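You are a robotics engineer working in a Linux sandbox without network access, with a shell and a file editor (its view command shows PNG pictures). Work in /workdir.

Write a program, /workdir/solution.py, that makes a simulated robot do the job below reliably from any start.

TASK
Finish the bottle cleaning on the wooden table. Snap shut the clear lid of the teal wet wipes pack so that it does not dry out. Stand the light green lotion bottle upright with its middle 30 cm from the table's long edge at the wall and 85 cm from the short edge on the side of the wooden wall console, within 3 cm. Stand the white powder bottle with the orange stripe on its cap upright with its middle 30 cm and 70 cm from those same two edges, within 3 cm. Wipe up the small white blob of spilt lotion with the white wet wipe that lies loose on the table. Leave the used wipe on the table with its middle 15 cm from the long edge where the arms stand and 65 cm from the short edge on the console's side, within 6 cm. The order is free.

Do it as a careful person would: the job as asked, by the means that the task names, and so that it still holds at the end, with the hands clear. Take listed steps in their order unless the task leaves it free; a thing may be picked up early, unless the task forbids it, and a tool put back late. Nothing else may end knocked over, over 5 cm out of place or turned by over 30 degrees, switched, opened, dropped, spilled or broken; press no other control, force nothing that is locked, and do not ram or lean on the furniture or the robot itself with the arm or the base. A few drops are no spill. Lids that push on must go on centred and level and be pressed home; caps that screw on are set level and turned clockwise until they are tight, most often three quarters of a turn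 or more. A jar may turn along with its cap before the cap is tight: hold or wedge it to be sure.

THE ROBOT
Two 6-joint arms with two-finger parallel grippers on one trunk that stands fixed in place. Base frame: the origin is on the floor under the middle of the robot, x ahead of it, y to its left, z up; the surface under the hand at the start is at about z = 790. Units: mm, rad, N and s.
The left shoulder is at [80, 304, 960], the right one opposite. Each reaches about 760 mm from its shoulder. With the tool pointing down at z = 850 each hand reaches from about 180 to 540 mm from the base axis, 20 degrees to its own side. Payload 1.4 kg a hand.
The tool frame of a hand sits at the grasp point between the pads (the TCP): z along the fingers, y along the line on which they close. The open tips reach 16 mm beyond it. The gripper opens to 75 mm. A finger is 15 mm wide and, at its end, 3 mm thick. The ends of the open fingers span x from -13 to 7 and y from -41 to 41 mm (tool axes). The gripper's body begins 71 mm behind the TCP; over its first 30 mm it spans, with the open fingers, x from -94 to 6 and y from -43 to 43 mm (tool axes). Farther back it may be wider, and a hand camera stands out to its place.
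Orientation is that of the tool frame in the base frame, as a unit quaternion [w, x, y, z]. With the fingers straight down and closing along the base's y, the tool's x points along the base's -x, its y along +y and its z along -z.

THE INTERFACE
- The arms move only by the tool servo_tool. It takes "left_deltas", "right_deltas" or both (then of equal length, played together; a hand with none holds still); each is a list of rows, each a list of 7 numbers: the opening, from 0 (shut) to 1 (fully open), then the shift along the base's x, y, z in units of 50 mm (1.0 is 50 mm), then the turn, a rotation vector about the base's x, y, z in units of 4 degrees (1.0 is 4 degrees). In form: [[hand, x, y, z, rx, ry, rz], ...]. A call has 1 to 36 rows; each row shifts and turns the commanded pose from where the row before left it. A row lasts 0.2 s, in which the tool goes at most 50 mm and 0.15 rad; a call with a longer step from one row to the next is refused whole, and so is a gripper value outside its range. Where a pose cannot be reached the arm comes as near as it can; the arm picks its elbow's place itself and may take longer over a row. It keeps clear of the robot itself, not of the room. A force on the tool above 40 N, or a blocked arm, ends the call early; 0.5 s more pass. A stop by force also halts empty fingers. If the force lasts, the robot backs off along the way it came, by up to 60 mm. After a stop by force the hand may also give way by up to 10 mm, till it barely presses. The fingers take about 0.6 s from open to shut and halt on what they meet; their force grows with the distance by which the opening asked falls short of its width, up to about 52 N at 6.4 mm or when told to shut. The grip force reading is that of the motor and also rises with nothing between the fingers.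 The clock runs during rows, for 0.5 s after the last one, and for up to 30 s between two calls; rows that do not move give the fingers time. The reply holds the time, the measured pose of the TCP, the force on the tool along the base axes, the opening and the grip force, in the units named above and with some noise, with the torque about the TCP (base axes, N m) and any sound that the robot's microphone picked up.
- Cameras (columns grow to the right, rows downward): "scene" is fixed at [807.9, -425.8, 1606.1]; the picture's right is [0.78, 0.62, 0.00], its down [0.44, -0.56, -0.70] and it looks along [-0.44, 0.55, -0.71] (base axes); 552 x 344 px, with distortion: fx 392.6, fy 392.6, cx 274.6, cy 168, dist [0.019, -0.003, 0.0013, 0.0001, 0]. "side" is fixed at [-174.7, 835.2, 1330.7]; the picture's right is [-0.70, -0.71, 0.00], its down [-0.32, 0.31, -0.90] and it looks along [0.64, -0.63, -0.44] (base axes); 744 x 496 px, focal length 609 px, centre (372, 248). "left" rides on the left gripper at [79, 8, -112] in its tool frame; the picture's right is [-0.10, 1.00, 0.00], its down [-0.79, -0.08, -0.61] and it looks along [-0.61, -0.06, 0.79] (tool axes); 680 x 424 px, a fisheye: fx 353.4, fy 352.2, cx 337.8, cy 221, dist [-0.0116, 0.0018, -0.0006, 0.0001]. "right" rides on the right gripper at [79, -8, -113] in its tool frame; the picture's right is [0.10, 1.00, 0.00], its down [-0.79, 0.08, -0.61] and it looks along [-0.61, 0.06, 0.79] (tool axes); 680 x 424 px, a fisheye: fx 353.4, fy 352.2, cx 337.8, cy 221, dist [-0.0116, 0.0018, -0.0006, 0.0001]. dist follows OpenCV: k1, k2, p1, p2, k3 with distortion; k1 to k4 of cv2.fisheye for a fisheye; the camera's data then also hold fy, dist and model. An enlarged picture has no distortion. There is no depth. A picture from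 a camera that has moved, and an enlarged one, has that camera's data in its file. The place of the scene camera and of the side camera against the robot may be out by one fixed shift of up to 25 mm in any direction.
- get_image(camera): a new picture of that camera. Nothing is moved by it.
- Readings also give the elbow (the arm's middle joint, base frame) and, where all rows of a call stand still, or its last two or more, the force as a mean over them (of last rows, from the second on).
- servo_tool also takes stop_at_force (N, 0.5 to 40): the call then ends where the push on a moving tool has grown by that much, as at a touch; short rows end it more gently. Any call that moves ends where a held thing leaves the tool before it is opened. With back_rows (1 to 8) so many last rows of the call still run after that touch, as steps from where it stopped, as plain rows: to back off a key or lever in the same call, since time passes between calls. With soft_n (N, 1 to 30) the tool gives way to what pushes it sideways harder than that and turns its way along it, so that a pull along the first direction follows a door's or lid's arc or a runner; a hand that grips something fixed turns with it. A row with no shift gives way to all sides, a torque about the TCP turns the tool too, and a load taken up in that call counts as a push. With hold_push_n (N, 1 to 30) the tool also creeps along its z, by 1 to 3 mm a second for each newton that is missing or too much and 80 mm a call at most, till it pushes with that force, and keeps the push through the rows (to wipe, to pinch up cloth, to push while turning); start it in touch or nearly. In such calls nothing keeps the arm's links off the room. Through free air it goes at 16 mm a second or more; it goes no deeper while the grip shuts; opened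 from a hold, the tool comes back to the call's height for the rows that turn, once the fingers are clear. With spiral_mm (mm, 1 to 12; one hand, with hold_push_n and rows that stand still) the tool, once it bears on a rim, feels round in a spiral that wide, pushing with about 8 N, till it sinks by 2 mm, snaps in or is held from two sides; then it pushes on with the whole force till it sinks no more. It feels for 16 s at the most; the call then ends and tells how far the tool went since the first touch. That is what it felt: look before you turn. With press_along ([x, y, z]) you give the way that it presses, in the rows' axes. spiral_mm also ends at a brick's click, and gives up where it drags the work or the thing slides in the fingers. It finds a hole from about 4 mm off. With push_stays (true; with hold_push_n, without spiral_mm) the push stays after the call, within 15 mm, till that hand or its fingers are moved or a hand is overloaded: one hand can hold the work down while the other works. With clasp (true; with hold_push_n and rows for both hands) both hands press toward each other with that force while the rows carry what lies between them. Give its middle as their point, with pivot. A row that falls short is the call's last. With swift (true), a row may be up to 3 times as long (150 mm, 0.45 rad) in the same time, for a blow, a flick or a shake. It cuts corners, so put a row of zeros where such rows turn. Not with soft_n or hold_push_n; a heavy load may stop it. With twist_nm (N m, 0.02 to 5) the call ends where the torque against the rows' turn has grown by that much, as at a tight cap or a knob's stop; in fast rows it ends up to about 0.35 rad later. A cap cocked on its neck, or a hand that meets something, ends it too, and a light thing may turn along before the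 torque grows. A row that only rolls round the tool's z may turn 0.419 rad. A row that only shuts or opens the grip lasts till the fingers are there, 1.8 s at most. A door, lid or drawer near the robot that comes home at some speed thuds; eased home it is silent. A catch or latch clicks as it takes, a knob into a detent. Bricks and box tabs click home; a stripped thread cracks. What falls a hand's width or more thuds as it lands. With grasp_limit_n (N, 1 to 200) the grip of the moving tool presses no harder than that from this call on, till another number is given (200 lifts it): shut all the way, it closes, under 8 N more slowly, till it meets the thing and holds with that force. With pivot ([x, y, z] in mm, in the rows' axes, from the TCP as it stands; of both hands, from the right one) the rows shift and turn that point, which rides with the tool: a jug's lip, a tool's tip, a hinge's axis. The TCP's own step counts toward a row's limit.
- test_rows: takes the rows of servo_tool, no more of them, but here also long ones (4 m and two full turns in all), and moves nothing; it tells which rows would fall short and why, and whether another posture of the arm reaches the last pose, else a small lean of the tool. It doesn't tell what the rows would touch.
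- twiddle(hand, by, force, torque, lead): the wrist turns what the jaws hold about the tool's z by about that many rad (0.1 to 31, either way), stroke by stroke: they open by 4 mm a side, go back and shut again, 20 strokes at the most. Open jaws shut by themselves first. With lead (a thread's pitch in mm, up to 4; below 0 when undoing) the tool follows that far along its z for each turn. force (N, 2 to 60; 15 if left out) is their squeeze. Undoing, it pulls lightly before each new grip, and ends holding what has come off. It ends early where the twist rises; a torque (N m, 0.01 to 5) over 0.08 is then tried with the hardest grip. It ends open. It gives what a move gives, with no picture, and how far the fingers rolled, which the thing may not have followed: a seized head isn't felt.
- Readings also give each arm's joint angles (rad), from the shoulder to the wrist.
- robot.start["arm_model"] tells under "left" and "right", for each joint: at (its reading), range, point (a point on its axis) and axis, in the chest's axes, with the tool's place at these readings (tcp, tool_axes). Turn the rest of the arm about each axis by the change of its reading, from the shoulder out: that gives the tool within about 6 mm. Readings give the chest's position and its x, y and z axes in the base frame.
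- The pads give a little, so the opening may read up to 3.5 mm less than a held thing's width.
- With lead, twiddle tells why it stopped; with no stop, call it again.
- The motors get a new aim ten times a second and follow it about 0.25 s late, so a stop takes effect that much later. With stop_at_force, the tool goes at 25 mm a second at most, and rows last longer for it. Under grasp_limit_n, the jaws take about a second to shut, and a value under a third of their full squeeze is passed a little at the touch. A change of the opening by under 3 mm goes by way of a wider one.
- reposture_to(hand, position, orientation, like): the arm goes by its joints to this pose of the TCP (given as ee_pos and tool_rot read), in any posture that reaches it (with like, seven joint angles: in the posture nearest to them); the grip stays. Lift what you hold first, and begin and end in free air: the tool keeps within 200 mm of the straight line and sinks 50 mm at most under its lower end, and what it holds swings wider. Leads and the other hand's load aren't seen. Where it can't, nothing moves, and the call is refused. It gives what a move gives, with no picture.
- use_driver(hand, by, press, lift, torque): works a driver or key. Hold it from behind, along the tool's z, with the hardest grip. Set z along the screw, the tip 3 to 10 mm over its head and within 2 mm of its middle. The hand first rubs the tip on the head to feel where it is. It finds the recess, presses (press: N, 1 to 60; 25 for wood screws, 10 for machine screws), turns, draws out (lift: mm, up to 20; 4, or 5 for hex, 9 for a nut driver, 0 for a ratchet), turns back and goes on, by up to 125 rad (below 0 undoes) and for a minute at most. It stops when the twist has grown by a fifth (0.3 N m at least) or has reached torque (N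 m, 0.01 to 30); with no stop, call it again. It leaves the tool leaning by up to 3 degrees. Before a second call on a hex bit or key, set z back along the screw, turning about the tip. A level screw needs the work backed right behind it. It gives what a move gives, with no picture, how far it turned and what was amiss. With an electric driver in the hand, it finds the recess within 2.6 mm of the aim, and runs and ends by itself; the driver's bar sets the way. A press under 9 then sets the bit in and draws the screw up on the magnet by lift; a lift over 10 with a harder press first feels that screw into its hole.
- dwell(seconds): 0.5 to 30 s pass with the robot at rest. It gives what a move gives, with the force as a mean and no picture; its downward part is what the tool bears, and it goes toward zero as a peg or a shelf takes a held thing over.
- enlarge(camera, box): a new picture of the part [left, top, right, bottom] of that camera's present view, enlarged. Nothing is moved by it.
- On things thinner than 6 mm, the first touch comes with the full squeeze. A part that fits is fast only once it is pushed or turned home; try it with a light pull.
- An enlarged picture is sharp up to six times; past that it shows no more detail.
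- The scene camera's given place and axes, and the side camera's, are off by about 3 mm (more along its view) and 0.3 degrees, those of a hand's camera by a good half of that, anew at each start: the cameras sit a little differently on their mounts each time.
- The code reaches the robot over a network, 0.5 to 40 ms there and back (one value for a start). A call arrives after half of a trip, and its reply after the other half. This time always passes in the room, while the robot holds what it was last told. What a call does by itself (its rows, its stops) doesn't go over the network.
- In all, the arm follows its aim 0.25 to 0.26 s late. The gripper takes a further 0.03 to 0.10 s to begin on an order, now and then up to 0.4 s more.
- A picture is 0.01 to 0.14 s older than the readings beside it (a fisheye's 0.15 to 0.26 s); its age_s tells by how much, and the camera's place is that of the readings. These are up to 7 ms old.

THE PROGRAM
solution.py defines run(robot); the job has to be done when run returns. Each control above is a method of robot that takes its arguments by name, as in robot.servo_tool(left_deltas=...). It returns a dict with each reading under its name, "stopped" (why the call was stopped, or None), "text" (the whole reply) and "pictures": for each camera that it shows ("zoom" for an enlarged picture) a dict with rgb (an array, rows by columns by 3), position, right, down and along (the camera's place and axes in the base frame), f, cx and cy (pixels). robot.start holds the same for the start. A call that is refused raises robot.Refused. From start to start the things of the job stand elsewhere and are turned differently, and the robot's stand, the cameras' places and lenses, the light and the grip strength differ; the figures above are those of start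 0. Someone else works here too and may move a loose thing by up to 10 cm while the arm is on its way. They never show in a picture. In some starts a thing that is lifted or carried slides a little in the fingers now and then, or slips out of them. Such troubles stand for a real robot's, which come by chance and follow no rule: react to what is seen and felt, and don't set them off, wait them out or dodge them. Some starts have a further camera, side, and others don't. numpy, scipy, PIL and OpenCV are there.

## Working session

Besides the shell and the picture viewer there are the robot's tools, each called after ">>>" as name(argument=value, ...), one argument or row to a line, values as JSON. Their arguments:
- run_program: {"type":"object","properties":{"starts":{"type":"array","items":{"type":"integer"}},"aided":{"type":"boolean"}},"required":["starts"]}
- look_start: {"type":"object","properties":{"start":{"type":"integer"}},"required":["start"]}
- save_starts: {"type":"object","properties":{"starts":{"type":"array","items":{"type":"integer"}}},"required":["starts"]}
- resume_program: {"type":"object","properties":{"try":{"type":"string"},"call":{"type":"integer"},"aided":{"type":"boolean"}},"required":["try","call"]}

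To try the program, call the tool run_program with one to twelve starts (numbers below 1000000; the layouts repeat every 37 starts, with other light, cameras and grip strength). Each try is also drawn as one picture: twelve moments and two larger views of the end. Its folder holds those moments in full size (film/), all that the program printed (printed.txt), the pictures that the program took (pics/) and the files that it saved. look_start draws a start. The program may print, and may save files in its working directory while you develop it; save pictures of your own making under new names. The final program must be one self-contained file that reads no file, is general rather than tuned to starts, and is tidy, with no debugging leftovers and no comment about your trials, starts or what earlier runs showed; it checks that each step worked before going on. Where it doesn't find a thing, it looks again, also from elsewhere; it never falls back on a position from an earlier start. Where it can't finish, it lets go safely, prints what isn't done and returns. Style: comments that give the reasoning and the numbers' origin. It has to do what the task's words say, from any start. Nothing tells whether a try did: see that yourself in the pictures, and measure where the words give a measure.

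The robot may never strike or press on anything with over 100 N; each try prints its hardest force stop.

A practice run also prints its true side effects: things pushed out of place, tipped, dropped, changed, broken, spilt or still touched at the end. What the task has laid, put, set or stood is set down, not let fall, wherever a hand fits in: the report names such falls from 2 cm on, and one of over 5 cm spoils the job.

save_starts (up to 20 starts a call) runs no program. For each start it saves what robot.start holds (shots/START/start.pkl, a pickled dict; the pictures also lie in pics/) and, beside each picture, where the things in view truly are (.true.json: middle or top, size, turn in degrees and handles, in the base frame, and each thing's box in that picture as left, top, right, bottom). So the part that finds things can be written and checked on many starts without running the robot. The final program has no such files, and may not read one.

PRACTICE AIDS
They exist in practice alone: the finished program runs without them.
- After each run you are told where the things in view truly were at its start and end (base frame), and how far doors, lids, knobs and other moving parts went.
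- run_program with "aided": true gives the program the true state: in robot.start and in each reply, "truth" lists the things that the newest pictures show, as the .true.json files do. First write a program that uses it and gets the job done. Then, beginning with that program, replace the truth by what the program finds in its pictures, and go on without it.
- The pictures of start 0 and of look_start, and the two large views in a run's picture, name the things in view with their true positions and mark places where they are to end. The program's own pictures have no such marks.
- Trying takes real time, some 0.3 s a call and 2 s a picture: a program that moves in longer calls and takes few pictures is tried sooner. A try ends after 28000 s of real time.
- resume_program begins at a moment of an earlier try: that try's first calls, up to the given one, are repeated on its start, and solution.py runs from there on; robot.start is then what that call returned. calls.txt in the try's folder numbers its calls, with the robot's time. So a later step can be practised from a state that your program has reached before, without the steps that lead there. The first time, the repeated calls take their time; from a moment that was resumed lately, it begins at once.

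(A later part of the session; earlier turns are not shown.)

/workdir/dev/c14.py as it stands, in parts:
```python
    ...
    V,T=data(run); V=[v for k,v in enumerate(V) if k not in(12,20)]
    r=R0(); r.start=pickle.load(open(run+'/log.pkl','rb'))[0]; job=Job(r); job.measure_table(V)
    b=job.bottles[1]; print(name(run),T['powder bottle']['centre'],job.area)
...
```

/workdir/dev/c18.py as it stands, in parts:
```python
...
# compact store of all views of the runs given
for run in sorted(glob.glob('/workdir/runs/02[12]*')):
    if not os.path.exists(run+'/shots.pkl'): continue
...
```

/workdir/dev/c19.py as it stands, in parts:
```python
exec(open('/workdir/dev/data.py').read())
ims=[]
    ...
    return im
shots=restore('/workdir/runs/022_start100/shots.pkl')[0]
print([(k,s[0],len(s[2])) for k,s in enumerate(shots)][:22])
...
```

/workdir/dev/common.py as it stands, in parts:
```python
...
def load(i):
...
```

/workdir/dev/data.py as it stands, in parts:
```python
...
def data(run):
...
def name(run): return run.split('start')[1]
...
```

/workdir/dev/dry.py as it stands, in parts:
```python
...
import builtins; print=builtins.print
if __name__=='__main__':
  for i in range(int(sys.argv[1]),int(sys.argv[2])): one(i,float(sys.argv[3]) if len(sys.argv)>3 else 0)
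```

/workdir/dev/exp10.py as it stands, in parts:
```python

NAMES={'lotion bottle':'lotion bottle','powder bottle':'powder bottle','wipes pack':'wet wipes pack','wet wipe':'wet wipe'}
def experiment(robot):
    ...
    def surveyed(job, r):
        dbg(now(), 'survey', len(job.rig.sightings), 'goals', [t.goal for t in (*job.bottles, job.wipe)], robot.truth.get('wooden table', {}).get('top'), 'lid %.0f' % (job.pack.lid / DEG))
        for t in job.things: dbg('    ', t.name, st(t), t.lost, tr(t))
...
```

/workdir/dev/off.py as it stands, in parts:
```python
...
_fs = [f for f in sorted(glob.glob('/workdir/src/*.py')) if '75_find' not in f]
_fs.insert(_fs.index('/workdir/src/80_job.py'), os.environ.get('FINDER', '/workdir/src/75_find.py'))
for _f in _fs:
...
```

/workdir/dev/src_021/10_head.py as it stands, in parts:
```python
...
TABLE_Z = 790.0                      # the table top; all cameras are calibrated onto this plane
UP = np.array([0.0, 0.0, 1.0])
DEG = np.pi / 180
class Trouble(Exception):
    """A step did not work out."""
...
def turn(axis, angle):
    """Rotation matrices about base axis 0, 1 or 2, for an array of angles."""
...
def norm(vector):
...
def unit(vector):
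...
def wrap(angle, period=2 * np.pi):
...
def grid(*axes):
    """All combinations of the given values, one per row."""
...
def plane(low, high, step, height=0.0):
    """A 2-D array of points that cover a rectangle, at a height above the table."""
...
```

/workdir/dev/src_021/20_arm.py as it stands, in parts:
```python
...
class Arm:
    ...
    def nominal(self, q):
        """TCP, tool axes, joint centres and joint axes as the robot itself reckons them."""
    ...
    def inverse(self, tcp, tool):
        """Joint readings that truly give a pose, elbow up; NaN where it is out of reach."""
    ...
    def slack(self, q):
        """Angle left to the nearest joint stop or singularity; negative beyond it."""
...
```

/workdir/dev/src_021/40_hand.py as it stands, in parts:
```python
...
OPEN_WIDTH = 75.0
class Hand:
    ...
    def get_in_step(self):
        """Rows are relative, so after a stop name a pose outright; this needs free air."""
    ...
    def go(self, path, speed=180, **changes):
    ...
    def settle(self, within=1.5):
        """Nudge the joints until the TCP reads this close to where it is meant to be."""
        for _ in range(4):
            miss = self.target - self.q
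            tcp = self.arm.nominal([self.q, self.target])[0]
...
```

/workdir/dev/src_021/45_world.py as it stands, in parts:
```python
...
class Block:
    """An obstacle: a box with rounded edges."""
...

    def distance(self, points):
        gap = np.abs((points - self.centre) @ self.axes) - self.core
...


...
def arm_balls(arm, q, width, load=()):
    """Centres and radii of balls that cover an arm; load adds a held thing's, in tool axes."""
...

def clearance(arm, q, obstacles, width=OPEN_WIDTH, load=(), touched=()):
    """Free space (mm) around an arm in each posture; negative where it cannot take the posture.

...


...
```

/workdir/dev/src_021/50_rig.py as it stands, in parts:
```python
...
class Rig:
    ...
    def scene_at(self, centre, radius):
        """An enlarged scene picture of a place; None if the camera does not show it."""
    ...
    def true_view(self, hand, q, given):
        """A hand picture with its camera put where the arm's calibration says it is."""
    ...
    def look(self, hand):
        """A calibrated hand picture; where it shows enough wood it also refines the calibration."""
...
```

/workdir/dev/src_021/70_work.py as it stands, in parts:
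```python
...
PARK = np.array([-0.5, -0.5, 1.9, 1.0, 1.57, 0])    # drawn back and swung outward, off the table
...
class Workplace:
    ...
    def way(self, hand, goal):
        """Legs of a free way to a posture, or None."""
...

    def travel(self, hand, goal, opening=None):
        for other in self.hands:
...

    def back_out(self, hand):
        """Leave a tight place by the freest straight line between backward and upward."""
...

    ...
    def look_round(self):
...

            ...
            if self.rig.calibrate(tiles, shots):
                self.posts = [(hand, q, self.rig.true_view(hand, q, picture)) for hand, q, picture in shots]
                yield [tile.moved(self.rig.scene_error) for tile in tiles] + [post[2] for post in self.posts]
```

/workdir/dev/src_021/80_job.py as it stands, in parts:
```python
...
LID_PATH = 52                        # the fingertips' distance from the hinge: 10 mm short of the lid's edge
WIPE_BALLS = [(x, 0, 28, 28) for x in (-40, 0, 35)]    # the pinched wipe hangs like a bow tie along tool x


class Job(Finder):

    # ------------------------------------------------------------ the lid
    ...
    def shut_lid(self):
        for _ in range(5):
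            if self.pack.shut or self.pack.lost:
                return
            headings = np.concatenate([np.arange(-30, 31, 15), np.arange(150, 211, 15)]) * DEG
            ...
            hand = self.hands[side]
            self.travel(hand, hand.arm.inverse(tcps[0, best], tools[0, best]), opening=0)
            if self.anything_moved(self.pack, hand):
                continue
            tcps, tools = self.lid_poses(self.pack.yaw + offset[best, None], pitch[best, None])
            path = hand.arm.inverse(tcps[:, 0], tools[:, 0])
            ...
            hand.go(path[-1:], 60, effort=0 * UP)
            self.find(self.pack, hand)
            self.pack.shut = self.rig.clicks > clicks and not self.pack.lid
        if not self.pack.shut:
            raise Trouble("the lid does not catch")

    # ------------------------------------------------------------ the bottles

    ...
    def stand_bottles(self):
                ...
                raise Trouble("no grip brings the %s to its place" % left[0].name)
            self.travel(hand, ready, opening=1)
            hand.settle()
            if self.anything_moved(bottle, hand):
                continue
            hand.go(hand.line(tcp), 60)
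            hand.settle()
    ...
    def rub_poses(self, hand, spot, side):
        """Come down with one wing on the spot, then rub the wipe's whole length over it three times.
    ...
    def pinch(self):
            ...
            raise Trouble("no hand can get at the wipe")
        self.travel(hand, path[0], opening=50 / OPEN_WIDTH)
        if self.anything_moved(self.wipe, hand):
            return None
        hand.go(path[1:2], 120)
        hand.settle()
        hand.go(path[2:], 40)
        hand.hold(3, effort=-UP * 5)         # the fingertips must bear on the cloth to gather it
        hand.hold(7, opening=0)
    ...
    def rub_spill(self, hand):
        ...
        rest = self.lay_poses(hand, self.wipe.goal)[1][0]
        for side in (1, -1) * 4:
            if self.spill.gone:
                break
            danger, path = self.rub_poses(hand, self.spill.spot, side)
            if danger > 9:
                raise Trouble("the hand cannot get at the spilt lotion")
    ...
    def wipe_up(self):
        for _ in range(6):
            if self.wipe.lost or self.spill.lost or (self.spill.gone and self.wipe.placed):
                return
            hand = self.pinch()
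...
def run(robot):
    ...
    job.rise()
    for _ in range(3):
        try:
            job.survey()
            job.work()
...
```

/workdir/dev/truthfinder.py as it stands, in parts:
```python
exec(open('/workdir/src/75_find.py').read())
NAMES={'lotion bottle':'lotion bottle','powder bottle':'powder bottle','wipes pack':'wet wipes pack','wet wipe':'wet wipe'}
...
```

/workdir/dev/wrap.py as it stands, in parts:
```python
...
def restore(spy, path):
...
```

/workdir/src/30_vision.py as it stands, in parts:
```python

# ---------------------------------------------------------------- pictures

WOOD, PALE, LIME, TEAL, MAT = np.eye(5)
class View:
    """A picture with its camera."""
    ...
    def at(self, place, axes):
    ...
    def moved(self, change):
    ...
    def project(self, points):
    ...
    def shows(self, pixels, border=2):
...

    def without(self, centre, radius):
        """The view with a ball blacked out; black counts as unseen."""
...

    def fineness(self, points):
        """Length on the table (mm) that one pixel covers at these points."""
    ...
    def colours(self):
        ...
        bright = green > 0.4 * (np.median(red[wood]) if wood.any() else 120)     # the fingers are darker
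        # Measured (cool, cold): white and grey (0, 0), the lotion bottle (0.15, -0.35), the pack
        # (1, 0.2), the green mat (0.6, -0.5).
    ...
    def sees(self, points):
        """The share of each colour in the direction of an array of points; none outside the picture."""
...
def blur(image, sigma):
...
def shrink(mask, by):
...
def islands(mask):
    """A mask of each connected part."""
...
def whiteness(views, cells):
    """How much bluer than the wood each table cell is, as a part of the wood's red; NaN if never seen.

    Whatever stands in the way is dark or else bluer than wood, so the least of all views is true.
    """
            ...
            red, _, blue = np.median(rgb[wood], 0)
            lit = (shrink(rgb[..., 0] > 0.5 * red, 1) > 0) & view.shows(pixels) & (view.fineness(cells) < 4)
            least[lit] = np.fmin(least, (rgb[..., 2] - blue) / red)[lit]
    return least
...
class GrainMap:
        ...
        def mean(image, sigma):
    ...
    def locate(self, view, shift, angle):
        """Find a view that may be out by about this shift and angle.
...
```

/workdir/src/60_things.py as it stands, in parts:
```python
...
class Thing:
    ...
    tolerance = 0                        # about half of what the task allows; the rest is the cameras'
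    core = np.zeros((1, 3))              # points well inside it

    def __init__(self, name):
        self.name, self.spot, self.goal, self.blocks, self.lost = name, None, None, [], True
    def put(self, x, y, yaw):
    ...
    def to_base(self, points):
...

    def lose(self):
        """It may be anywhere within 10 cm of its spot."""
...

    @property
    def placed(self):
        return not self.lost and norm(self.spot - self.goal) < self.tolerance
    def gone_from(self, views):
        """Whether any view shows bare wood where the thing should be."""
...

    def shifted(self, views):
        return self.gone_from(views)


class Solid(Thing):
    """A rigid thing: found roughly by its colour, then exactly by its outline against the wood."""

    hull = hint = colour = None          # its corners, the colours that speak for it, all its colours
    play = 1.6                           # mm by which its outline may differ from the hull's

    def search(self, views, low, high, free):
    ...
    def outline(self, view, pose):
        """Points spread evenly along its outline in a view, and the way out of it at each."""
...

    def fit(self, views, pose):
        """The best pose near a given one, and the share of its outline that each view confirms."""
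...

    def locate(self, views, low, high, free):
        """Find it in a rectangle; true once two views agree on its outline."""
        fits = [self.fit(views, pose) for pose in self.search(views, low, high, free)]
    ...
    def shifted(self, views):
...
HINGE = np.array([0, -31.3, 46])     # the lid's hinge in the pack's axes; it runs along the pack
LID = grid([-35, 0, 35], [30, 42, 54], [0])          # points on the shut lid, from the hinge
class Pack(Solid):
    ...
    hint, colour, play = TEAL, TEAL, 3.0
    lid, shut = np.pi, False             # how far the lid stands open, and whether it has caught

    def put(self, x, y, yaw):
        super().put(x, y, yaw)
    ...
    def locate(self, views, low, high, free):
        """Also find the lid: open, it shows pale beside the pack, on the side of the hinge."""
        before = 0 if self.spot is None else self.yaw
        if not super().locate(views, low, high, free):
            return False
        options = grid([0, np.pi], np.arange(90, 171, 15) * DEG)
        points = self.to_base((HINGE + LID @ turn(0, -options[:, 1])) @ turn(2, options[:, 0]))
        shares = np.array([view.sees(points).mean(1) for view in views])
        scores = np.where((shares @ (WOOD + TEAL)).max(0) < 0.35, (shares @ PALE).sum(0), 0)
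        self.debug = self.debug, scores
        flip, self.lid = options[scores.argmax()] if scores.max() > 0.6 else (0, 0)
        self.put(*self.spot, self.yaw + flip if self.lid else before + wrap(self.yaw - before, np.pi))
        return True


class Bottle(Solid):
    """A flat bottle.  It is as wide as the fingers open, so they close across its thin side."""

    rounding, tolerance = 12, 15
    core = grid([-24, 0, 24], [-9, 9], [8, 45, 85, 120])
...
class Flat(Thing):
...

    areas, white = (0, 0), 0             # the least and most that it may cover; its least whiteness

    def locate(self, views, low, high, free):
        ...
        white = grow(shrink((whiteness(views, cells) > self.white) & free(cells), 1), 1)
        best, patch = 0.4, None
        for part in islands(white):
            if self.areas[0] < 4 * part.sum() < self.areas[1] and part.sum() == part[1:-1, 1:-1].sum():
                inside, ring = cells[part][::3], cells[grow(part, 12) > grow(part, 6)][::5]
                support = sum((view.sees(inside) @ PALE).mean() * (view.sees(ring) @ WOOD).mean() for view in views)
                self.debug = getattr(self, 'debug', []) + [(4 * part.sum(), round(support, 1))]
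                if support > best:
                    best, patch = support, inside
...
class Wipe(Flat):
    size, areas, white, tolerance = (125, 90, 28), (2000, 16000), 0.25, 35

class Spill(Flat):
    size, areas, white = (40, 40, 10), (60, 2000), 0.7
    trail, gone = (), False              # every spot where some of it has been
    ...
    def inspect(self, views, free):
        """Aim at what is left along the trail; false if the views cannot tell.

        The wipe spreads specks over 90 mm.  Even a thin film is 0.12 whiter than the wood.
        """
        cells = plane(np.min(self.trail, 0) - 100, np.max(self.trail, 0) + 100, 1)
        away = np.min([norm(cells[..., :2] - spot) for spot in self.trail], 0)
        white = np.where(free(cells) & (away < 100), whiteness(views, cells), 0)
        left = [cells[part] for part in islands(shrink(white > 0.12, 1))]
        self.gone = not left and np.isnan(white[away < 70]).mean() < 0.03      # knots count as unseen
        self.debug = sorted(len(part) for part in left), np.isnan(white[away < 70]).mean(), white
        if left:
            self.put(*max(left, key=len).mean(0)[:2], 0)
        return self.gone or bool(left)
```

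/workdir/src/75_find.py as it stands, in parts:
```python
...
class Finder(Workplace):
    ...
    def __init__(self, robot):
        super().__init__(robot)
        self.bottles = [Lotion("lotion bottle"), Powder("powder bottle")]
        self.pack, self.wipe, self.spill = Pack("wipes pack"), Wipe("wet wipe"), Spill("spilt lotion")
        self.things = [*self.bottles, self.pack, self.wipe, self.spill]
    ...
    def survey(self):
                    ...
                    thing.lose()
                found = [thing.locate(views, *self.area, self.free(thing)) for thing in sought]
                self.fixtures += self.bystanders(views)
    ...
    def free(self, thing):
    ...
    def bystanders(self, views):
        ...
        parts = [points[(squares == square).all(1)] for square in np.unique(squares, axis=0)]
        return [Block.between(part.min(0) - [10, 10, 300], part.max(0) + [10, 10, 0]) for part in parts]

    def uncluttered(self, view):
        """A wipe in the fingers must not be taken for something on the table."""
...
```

View /workdir/dev/m0.png

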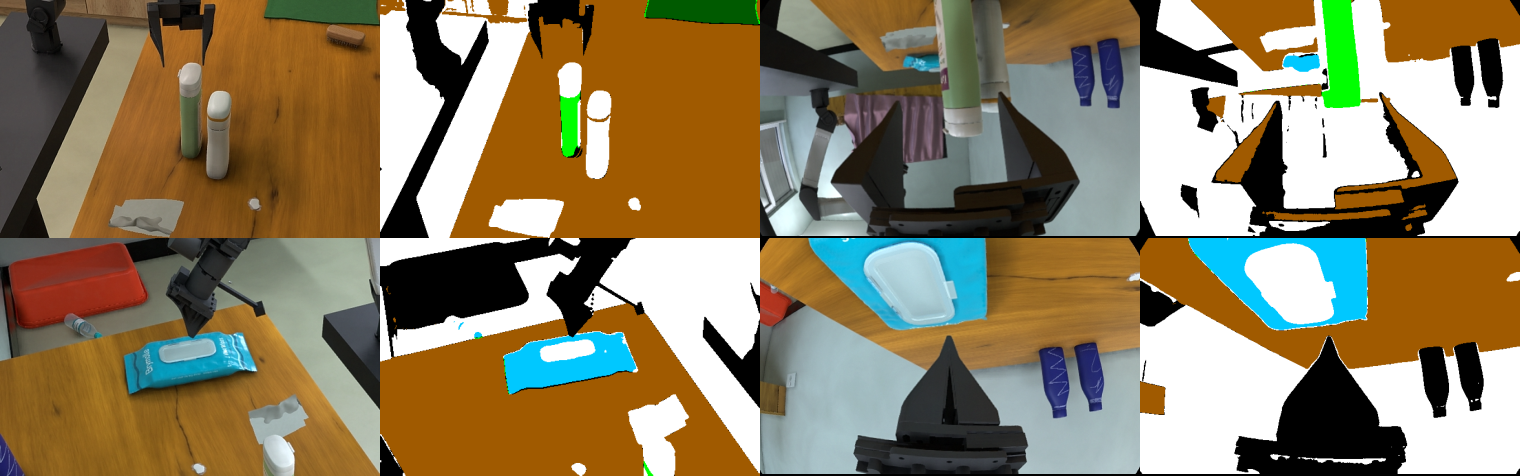

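```bash
cd /workdir && python3 - <<'EOF'
def sub(p, old, new):
    s=open(p).read(); assert s.count(old)==1, (p, old, s.count(old)); open(p,'w').write(s.replace(old,new))
def between(p, a, b, new):
    s=open(p).read(); i=s.index(a); j=s.index(b,i) if b else len(s); open(p,'w').write(s[:i]+new+s[j:])
p='src/30_vision.py'
between(p,'    def without(self','    def fineness','''    def without(self, shapes):
        """The view with convex shapes, given by points, blacked out; black counts as unseen."""
        view = self.at(self.place, self.axes)
        view.__dict__.pop("colours", None)
        view.rgb = self.rgb.copy()
        for points in shapes:
            ahead = points[(points - self.place) @ self.axes[:, 2] > 5]
            if len(ahead):
                cv2.fillConvexPoly(view.rgb, cv2.convexHull(np.int32(np.clip(self.project(ahead), -9999, 9999))), 0)
        return view

''')
sub(p,'''            lit = (shrink(rgb[..., 0] > 0.5 * red, 1) > 0) & view.shows(pixels) & (view.fineness(cells) < 4)
''','''            lit = (shrink(wood | (rgb[..., 0] > 0.5 * red), 1) > 0) & view.shows(pixels) & (view.fineness(cells) < 4)
''')
sub(p,'''    Whatever stands in the way is dark or else bluer than wood, so the least of all views is true.''','''    Whatever stands in the way is dark or else bluer than wood, so the least of all views is true.''')
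p='src/45_world.py'
sub(p,'''    def distance(self, points):''','''    def shape(self, margin):
        return self.centre + grid(*[[-1, 0, 1]] * 3) * (self.core + self.rounding + margin) @ self.axes.T

    def distance(self, points):''')
sub(p,'''def clearance(arm''','''def without_arm(view, hand, q):
    """A view with an arm and its load blacked out: the fingers mirror the wood, the links are white."""
    sphere = unit(grid(*[[-1, -0.4, 0.4, 1]] * 3))
    return view.without(centre + (radius + 9) * sphere
                        for centre, radius in zip(*arm_balls(hand.arm, q, hand.width, hand.load))
                        if norm(centre - view.place) > radius + 20)


def clearance(arm''')
p='src/70_work.py'
sub(p,'''                self.posts = [(hand, q, self.rig.true_view(hand, q, picture)) for hand, q, picture in shots]''',
'''                self.posts = [(hand, q, without_arm(self.rig.true_view(hand, q, picture), hand, q))
                              for hand, q, picture in shots]''')
between(p,'    def travel(self','    def back_out','''    def legs(self, hand, goal):
        """Make ready to travel; returns the corners of the way."""
        for other in self.hands:
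            if other is not hand and (other.target != PARK).any() and (goal != PARK).any():
                self.travel(other, PARK)
        hand.get_in_step()
        corners = self.way(hand, goal)
        if corners is None:
            raise Trouble("the %s arm finds no free way" % hand.name)
        return corners

    def travel(self, hand, goal, opening=None):
        for corner in self.legs(hand, goal)[1:]:
            hand.go([corner], opening=opening)

''')
p='src/75_find.py'
sub(p,'''                found = [thing.locate(views, *self.area, self.free(thing)) for thing in sought]''',
'''                found = [thing.locate([self.uncluttered(view, thing) for view in views], *self.area, self.free(thing))
                         for thing in sought]''')
sub(p,'''        return [Block.between(part.min(0) - [10, 10, 300], part.max(0) + [10, 10, 0]) for part in parts]''',
'''        return [Block.between([*part.min(0)[:2] - 10, TABLE_Z], part.max(0) + [10, 10, 0]) for part in parts]''')
between(p,'    def uncluttered(self',None,'''    def uncluttered(self, view, thing):
        """For a flat thing, black out all that stands: its top could be taken for a patch on the table."""
        if not isinstance(thing, Flat):
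            return view
        blocks = [block for solid in (*self.bottles, self.pack) if not solid.lost for block in solid.blocks]
        return view.without(block.shape(6) for block in blocks + self.fixtures[1:])

    def without_arms(self, view):
        for hand in self.hands:
            view = without_arm(view, hand, hand.q)
        return view

    def glance(self, thing, hand):
        """What the scene camera and a hand's camera show of a thing, with nothing moved."""
        scene = self.rig.scene_at(thing.to_base(UP * thing.size[2] / 2), max(thing.size) / 2 + 150)
        return [self.without_arms(view) for view in (scene, self.rig.look(hand)) if view]

    def looks(self, thing, hand, views):
        """Yield the views, and again with one more from each post that overlooks the thing, best first."""
        views = [self.uncluttered(view, thing) for view in views]
        yield views
        around = thing.to_base(grid([-60, 0, 60], [-60, 0, 60], [0]))
        posts = [post for post in self.posts if post[2].sees(around).sum(1).mean() > 0.7
                 and (post[0] is hand or not hand.load) and norm(post[0].target - post[1]) > 0.1]
        posts.sort(key=lambda post: post[2].fineness(around[4]) + 3 * (post[0] is not hand))
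        for other, q, _ in posts[:4]:
            if self.way(other, q):
                self.travel(other, q)
                views = [*views, self.uncluttered(self.without_arms(self.rig.look(other)), thing)]
                yield views

    def find(self, thing, hand, views=None):
        """Find a thing near its last spot, first within 14 cm, then within 21."""
        thing.lose()
        spot = thing.spot
        for count, views in enumerate(self.looks(thing, hand, views or self.glance(thing, hand))):
            reach = max(thing.size) / 2 + (210 if count else 140)
            if thing.locate(views, spot - reach, spot + reach, self.free(thing)):
                return
        raise Trouble("the %s is not to be found" % thing.name)

    def anything_moved(self, thing, hand):
        """Look at a thing closely and at the others from afar; what seems to have moved is found again."""
        views, posture = self.glance(thing, hand), hand.target
        wide = [self.without_arms(self.rig.scene()), views[-1]]
        doubtful = [other for other in (*self.bottles, self.pack, self.wipe) if not other.lost
                    and (other.shifted(views) if other is thing else other.gone_from(wide))]
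        before = [(*other.spot, other.yaw) for other in doubtful]
        for other in doubtful:
            other.lose()
        for other in doubtful:
            self.find(other, hand, views if other is thing and hand.target is posture else None)
        if any(other.away_from(*pose) > 2 * other.play + 5 for other, pose in zip(doubtful, before)):
            return True
        if hand.target is not posture:
            self.travel(hand, posture)
        return False

    def approach(self, thing, hand, goal, opening):
        """Travel to a posture near a thing; false if something has moved meanwhile.

        The hand stops for a look before it gets where the thing might have been put, and at the end.
        """
        corners = self.legs(hand, goal)
        path = np.vstack([np.linspace(a, b, 30) for a, b in zip(corners, corners[1:])])
        clear = np.cumprod(clearance(hand.arm, path, [thing.surroundings()], hand.width) > 20).sum()
        if 5 < clear < len(path) - 2:
            hand.go(path[:clear], opening=opening)
            if self.anything_moved(thing, hand):
                return False
            path = path[clear:]
        hand.go(path, opening=opening)
        hand.settle()
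        return not self.anything_moved(thing, hand)

    def inspect_spill(self, hand):
        """Look for what is left of the spill, from more sides if part of the place is hidden."""
        for views in self.looks(self.spill, hand, self.glance(self.spill, hand)):
            if self.spill.inspect(views, self.free(self.spill)):
                return
''')
p='src/60_things.py'
between(p,'    def lose(self):','    @property\n    def placed','''    def away_from(self, x, y, yaw):
        """By how much its middle or its ends differ from a pose."""
        return max(norm(self.spot - [x, y]), abs(wrap(self.yaw - yaw, np.pi)) * (self.size[0] - self.size[1]))

    def surroundings(self):
        """All the room in which it may be once someone has moved it by 10 cm."""
        half = np.array(self.size) / 2 + [100, 100, 0]
        return Block(self.to_base(UP * half), half, self.axes)

    def lose(self):
        self.lost, self.blocks = True, [] if self.spot is None else [self.surroundings()]

''')
sub(p,'''    core = np.zeros((1, 3))              # points well inside it
''','''    core = np.zeros((1, 3))              # points well inside it
    play = 8.0                           # mm by which its outline may differ from the model's
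''')
sub(p,'''    play = 1.6                           # mm by which its outline may differ from the hull's
''','''    play = 1.6
''')
between(p,'    def fit(self, views, pose):','    def locate(self, views, low, high, free):\n        """Find it in','''    def fit(self, views, pose, steps=(3, 2, 1, 1)):
        """The best pose near a given one, and the share of its outline that each view confirms."""
        tries, arm = grid(*[np.arange(-5, 6)] * 3), self.size[0] / 2
        for step in np.array(steps) * self.play:
            scores, slopes = [], []
            for view in views:
                rim, out = self.outline(view, pose)
                seen = view.sees(rim[:, None] + step * np.arange(-15, 16)[:, None] * out[:, None])
                own, wood = (cv2.blur(seen @ colour, (3, 1)) for colour in (self.colour, WOOD))
                # An edge counts if it has the thing's colour inside and wood outside; wood inside counts against.
                scores.append(own[:, 1:-5] * wood[:, 5:-1] - wood[:, 1:-5])
                slopes.append(np.column_stack([out[:, :2], np.cross(rim - [*pose[:2], 0], out)[:, 2] / arm]))
            offsets = np.clip(np.rint(tries @ np.vstack(slopes).T).astype(int) + 12, 0, 24)
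            shares = np.vstack(scores)[np.arange(offsets.shape[1]), offsets].reshape(len(tries), len(views), -1).mean(2)
            total = shares.sum(1) - 2e-4 * (tries ** 2).sum(1)       # among equals, stay put
            weights = np.exp((total - total.max()) / 0.03)
            pose = pose + step * np.average(tries, 0, weights) / [1, 1, arm]
        return pose, shares[total.argmax()]

''')
between(p,'''    def shifted(self, views):
        pose, shares''','HINGE =','''    def shifted(self, views):
        """Also true if its outline fits clearly better somewhere else than close to its spot."""
        here = np.array([*self.spot, self.yaw])
        pose, shares = self.fit(views, here)
        gain = shares.sum() - self.fit(views, here, [1])[1].sum()
        self.debug = self.away_from(*pose), gain, shares
        return self.gone_from(views) or (self.away_from(*pose) > 5 * self.play and gain > 0.15)


''')
between(p,'''        """Also find the lid''','class Bottle','''        """Also find the lid: open, it shows pale beside the pack, on the side of the hinge."""
        before = 0 if self.spot is None else self.yaw
        if not super().locate(views, low, high, free):
            return False
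        self.put(*self.spot, before + wrap(self.yaw - before, np.pi))
        if not self.shut:
            options = grid([0] if self.hinge_known else [0, np.pi], np.arange(90, 171, 15) * DEG)
            points = self.to_base((HINGE + LID @ turn(0, -options[:, 1])) @ turn(2, options[:, 0]))
            shares = np.array([view.sees(points).mean(1) for view in views])
            scores = np.where((shares @ (WOOD + TEAL)).max(0) < 0.35, (shares @ PALE).sum(0), 0)
            self.debug = self.debug, scores
            if scores.max() > 1.2:           # more than one view's worth
                (flip, self.lid), self.hinge_known = options[scores.argmax()], True
                self.put(*self.spot, self.yaw + flip)
        return self.hinge_known


''')
sub(p,'''    lid, shut = np.pi, False             # how far the lid stands open, and whether it has caught
''','''    lid, shut = np.pi, False             # how far the lid stands open, and whether it has caught
    hinge_known = False
''')
sub(p,'''                support = sum((view.sees(inside) @ PALE).mean() * (view.sees(ring) @ WOOD).mean() for view in views)
''','''                support = sum((view.sees(inside) @ PALE).mean() * (view.sees(ring) @ WOOD).mean() for view in views)
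                support *= min(1, 4 * part.sum() / self.areas[1])
''')
sub(p,'''self.areas[0] < 4 * part.sum() < self.areas[1] and''','''self.areas[0] < 4 * part.sum() < self.areas[2] and''')
sub(p,"areas, white = (0, 0), 0             # the least and most that it may cover; its least whiteness","areas, white = (0, 0, 0), 0          # the least, the usual and the most that it covers; its least whiteness")
sub(p,"(2000, 16000)","(700, 2500, 16000)"); sub(p,"(60, 2000)","(60, 100, 2000)")
sub(p,"best, patch = 0.4, None","best, patch = 0.25, None")
between(p,'''        """Aim at what is left along''',None,'''        """Aim at what is left along the trail; false if the views cannot tell.

        The wipe spreads specks over 90 mm.  Even a thin film is 0.3 whiter than the wood round it.
        """
        cells = plane(np.min(self.trail, 0) - 100, np.max(self.trail, 0) + 100, 1)
        away = np.min([norm(cells[..., :2] - spot) for spot in self.trail], 0)
        white = whiteness(views, cells)
        hidden = (np.isnan(white) & free(cells))[away < 70].mean()
        sheen = cv2.medianBlur(np.uint8(np.clip(100 * np.nan_to_num(white) + 100, 0, 255)), 71) / 100 - 1
        left = [cells[part] for part in islands(shrink((white > np.maximum(sheen, 0) + 0.16) & (away < 100), 1))
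                if part.sum() > 2]
        self.gone = not left and hidden < 0.03
        self.debug = sorted(len(part) for part in left), hidden, white - sheen
        if left:
            self.put(*max(left, key=len).mean(0)[:2], 0)
        return self.gone or bool(left)
''')
p='src/80_job.py'
sub(p,'''            self.travel(hand, hand.arm.inverse(tcps[0, best], tools[0, best]), opening=0)
            if self.anything_moved(self.pack, hand):
                continue
''','''            if not self.approach(self.pack, hand, hand.arm.inverse(tcps[0, best], tools[0, best]), 0):
                continue
''')
sub(p,'''            self.find(self.pack, hand)
            self.pack.shut = self.rig.clicks > clicks and not self.pack.lid
''','''            self.pack.shut = self.rig.clicks > clicks
            if self.pack.shut:
                self.pack.lid = 0
            self.find(self.pack, hand)
''')
sub(p,'''        for _ in range(5):
            if self.pack.shut''','''        for _ in range(4):
            if self.pack.shut''')
sub(p,'''            self.travel(hand, ready, opening=1)
            hand.settle()
            if self.anything_moved(bottle, hand):
                continue
''','''            if not self.approach(bottle, hand, ready, 1):
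                continue
''')
sub(p,'''        self.travel(hand, path[0], opening=50 / OPEN_WIDTH)
        if self.anything_moved(self.wipe, hand):
            return None
''','''        if not self.approach(self.wipe, hand, path[0], 50 / OPEN_WIDTH):
            return None
''')
sub(p,'''        for side in (1, -1) * 4:
            if self.spill.gone:
                break
            danger, path = self.rub_poses(hand, self.spill.spot, side)
''','''        while not self.spill.gone and self.rubs < MOST_RUBS:
            danger, path = self.rub_poses(hand, self.spill.spot, (1, -1)[self.rubs % 2])
''')
sub(p,'''            hand.go(path[2:], 40)
            if not self.bring_wipe''','''            hand.go(path[2:], 55)
            self.rubs += 1
            if not self.bring_wipe''')
sub(p,'''        for _ in range(6):
            if self.wipe.lost or self.spill.lost or (self.spill.gone and self.wipe.placed):
''','''        for _ in range(5):
            if self.wipe.lost or self.spill.lost or (self.wipe.placed and (self.spill.gone or self.rubs == MOST_RUBS)):
''')
sub(p,'''class Job(Finder):
''','''MOST_RUBS = 8                        # two or three usually do


class Job(Finder):
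    rubs = 0
''')
sub(p,'''along tool x


MOST''','''along tool x
MOST''')
sub(p,'''    for _ in range(3):
        try:
            job.survey()''','''    for _ in range(2):
        try:
            job.survey()''')
EOF
grep -n "WIPE_BALLS =" src/80_job.py; ./build.sh dev/exp10.py
cat > dev/c20.py <<'EOF'
"""offline re-test of stored shots with the present code"""
exec(open('/workdir/dev/data.py').read())
NAMES={'lotion bottle':'lotion bottle','powder bottle':'powder bottle','wipes pack':'wet wipes pack','wet wipe':'wet wipe'}
class R0: pass
class H: pass
def fake_hand(job,view,width,load):
    best=None
    for hand in job.hands:
        p=job.rig.robot.start['pictures'][hand.name]; v0=View(p); t0,R0_=hand.arm.nominal(hand.q)[:2]
        tool=view.axes@v0.axes.T@R0_; tcp=view.place-tool@((v0.place-t0)@R0_)
        if abs(v0.focal[0]-view.focal[0])<1e-6 and norm(v0.centre-view.centre)<1e-6:
            q=hand.arm.inverse(tcp,tool); s=hand.arm.slack(q)
            if best is None or s>best[0]: h=H(); h.arm,h.width,h.load=hand.arm,width,load; best=(s,h,q)
    return best[1:]
def clean(job,views,width,load=()):
    hv=[v for v in views if v.model=='fisheye']; h0,q0=fake_hand(job,hv[0],width,load)
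    return [without_arm(v,*fake_hand(job,v,width,load)) if v.model=='fisheye' else (without_arm(v,h0,q0) if len(views)<15 else v) for v in views]
def setup(run,k=0):
    shots=restore(run+'/shots.pkl')[0]; r=R0(); r.start=pickle.load(open(run+'/log.pkl','rb'))[0]; job=Job(r)
    V=clean(job,shots[k][2],75); job.look_round=lambda:[V]; job.survey(); return job,shots
ALL=[r for r in sorted(glob.glob('/workdir/runs/02[12]*')) if os.path.exists(r+'/shots.pkl')]
if __name__=='__main__':
  for run in ALL[int(sys.argv[1])::2]:
    job,shots=setup(run); T0=shots[0][3]; off=job.bottles[0].spot-T0['lotion bottle']['centre'][:2]
    print('==',name(run),'lost',[t.name for t in job.things if t.lost],'off',off,'lid %.0f'%(job.pack.lid/DEG),'wipe',job.wipe.debug[-3:] and max(job.wipe.debug,key=lambda d:d[1]),flush=True)
    by={t.name:t for t in job.things}; seen=0; out=[]
    for tag,pose,views,T in shots[1:]:
        kind,_,nm=tag.partition(' ')
        if kind=='survey': continue
        th=by[nm]
        for b in job.bottles:
            t=T[b.name]; b.put(*(t['centre'][:2]+off),t['yaw']*DEG)
        if kind=='shifted' and seen<14:
            seen+=1; th.put(*pose); V=clean(job,views,{'wipes pack':0,'wet wipe':50}.get(nm,75))
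            if th is job.wipe and norm(pose[:2]-T0['wet wipe']['centre'][:2])>30: continue
            r=th.shifted(V); oth=[round((V[-1].sees(o.to_base(o.core))@WOOD).mean(),2) for o in (*job.bottles,job.pack)]
            out.append('%s %s %s %s'%(nm[:3],'SHIFT' if r else '-','' if th is job.wipe else '%.0f %.2f'%th.debug[:2],'' if max(oth)<.1 else 'others %s'%oth))
        if kind=='inspect' and len(job.spill.trail)<7 and not job.spill.gone:
            V=[job.uncluttered(v,th) for v in clean(job,views,2.7,WIPE_BALLS)]; job.wipe.lost=True
            th.inspect(V,job.free(th)); out.append('spill%d %s h%.2f'%(len(V),th.debug[0],th.debug[1]))
        if kind=='locate' and th is job.wipe and len(views)<4:
            V=[job.uncluttered(v,th) for v in clean(job,views,52)]; th.debug=[]
            ok=th.locate(V,pose[:2]-200,pose[:2]+200,job.free(th)); out.append('wipe%d %s %s %s'%(len(V),ok,th.spot-off-T['wet wipe']['centre'][:2],[(int(a),float(b)) for a,b in th.debug]))
    print('   ',' | '.join(out[:34]),flush=True)
EOF
export OMP_NUM_THREADS=1 OPENBLAS_NUM_THREADS=1; (python3 dev/c20.py 0 > dev/o1.txt 2>&1 &); python3 dev/c20.py 1 > dev/o2.txt 2>&1; sleep 20; cat dev/o1.txt dev/o2.txt
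```

```text
7:WIPE_BALLS = [(x, 0, 28, 28) for x in (-40, 0, 35)]    # the pinched wipe hangs like a bow tie along tool x
1745 solution.py
== 0 lost [] off [7.3 1.4] lid 165 wipe (np.int64(9352), np.float64(7.3))
    wip - 4 0.02  | lot - 1 0.01  | pow - 0 0.00  | wet -   | spill2 [7, 19, 36] h0.00 | spill2 [] h0.00 | wipe2 True [ 5.3 -1.7] [(4960, 1.8)]
== 1 lost [] off [-11.8   0.7] lid 165 wipe (np.int64(9584), np.float64(8.5))
    wip - 3 -0.02  | lot - 1 0.00  | pow - 1 0.01  | wet -   | spill2 [443] h0.00 | spill2 [8, 9, 15] h0.00 | spill2 [9, 9] h0.00 | spill2 [5] h0.00 | spill2 [] h0.00 | wipe2 True [2.5 0.6] [(4248, 1.7)]
== 1030 lost [] off [-8.9  2.6] lid 165 wipe (np.int64(9648), np.float64(7.0))
    wip - 4 -0.01  | pow - 1 0.01  | lot - 1 0.03  | wet -   | spill2 [10, 10, 33, 411] h0.00 | spill2 [8, 11, 41, 316] h0.00 | spill2 [] h0.00 | wipe2 True [-3.  -2.9] [(4240, 1.8)]
== 3 lost [] off [7.3 3.3] lid 150 wipe (np.int64(9024), np.float64(6.8))
    wip - 4 0.02  | lot - 2 0.01  | pow - 1 0.07  | wet -   | spill2 [6, 7, 8] h0.00 | spill2 [] h0.00 | wipe2 True [7.1 3.2] [(5176, 1.8)]
== 5 lost [] off [8.6 0.2] lid 150 wipe (np.int64(9068), np.float64(6.6))
    wip - 2 -0.02  | lot - 2 -0.01  | pow - 1 0.02  | wet -   | spill2 [68] h0.00 | spill2 [] h0.00 | wipe2 True [-2.   0.7] [(5868, 1.5)]
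== 64 lost [] off [-5. -7.] lid 165 wipe (np.int64(9696), np.float64(7.7))
    wip - 5 -0.01  | wip - 2 -0.00  | wip - 2 0.01  | wip - 2 -0.00  | wip - 2 0.00  | pow - 5 0.03 others [np.float64(0.1), np.float64(0.0), np.float64(0.37)] | pow - 5 0.00 others [np.float64(0.12), np.float64(0.0), np.float64(0.49)] | pow - 5 0.01 others [np.float64(0.12), np.float64(0.0), np.float64(0.46)] | pow - 6 0.01 others [np.float64(0.12), np.float64(0.0), np.float64(0.46)] | pow - 6 0.02 others [np.float64(0.12), np.float64(0.0), np.float64(0.43)] | pow - 2 -0.00 others [np.float64(0.08), np.float64(0.0), np.float64(0.17)] | lot - 2 0.01  | wet -   | spill2 [431] h0.00 | spill2 [] h0.00 | wipe2 True [-0.9  1. ] [(5068, 1.8)] | wip - 12 0.04 
== 2 lost [] off [-11.    0.8] lid 165 wipe (np.int64(9656), np.float64(7.6))
    wip - 4 -0.02  | pow - 2 0.06  | lot - 1 0.03  | wet -   | spill2 [16] h0.00 | spill2 [] h0.00 | wipe2 True [1.  1.2] [(5176, 1.6)]
== 100 lost [] off [ 3.2 -2.6] lid 165 wipe (np.int64(9240), np.float64(7.2))
    wip - 10 -0.01  | wip - 10 -0.00  | wip - 10 -0.00  | lot SHIFT 24 0.35  | lot SHIFT 22 0.36  | lot SHIFT 22 0.36  | lot SHIFT 22 0.39  | lot SHIFT 23 0.35  | lot SHIFT 22 0.37  | lot SHIFT 23 0.41  | lot SHIFT 23 0.42  | lot SHIFT 23 0.42  | lot SHIFT 22 0.40  | wet -   | spill2 [3, 4, 4, 21, 162] h0.00 | spill2 [7] h0.00 | spill2 [] h0.00 | wipe2 True [-1.9  4.3] [(5572, 1.7)]
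== 24 lost [] off [2.1 0.3] lid 165 wipe (np.int64(9500), np.float64(5.9))
    wip - 2 -0.02  | lot - 2 0.02  | pow - 1 0.03  | wet -   | spill2 [198, 766] h0.02 | spill2 [186] h0.10 | spill2 [] h0.08 | spill3 [] h0.00 | wipe2 True [ 1.6 -2.4] [(6068, 1.8)]
== 40011 lost [] off [-2.2  2.3] lid 150 wipe (np.int64(9352), np.float64(7.1))
    wip - 3 0.04  | pow - 1 0.01  | lot - 1 0.01  | wet -   | spill2 [6, 488] h0.00 | spill2 [6] h0.00 | spill2 [] h0.00 | wipe2 True [1.9 0.6] [(5000, 1.6)]
== 53 lost [] off [ 7.5 -2.4] lid 165 wipe (np.int64(9544), np.float64(6.1))
    wip - 4 0.04  | pow - 3 0.06  | lot - 1 0.03  | wet -   | spill2 [682] h0.00 | spill2 [1262] h0.00 | spill2 [225, 265] h0.00 | spill2 [247] h0.01 | spill2 [] h0.00 | wipe2 True [-1.4  4.1] [(4460, 1.7)] | wipe2 True [-3.9 -0.1] [(2264, 1.7)] | wipe3 True [-3.7 -0.8] [(2204, 2.5)]
== 9 lost [] off [ 8.5 -3.3] lid 165 wipe (np.int64(9456), np.float64(5.9))
    wip - 5 0.01  | pow - 1 0.01  | lot - 3 0.02  | wet -   | spill2 [421] h0.00 | spill2 [] h0.00 | wipe2 True [ 0.7 -0.6] [(4568, 1.9)] | wipe2 True [-1.9 -2. ] [(3704, 1.9)] | wipe2 True [-15.    2.1] [(1528, 1.0)] | wipe3 True [-14.6   2. ] [(1492, 1.5)]
```

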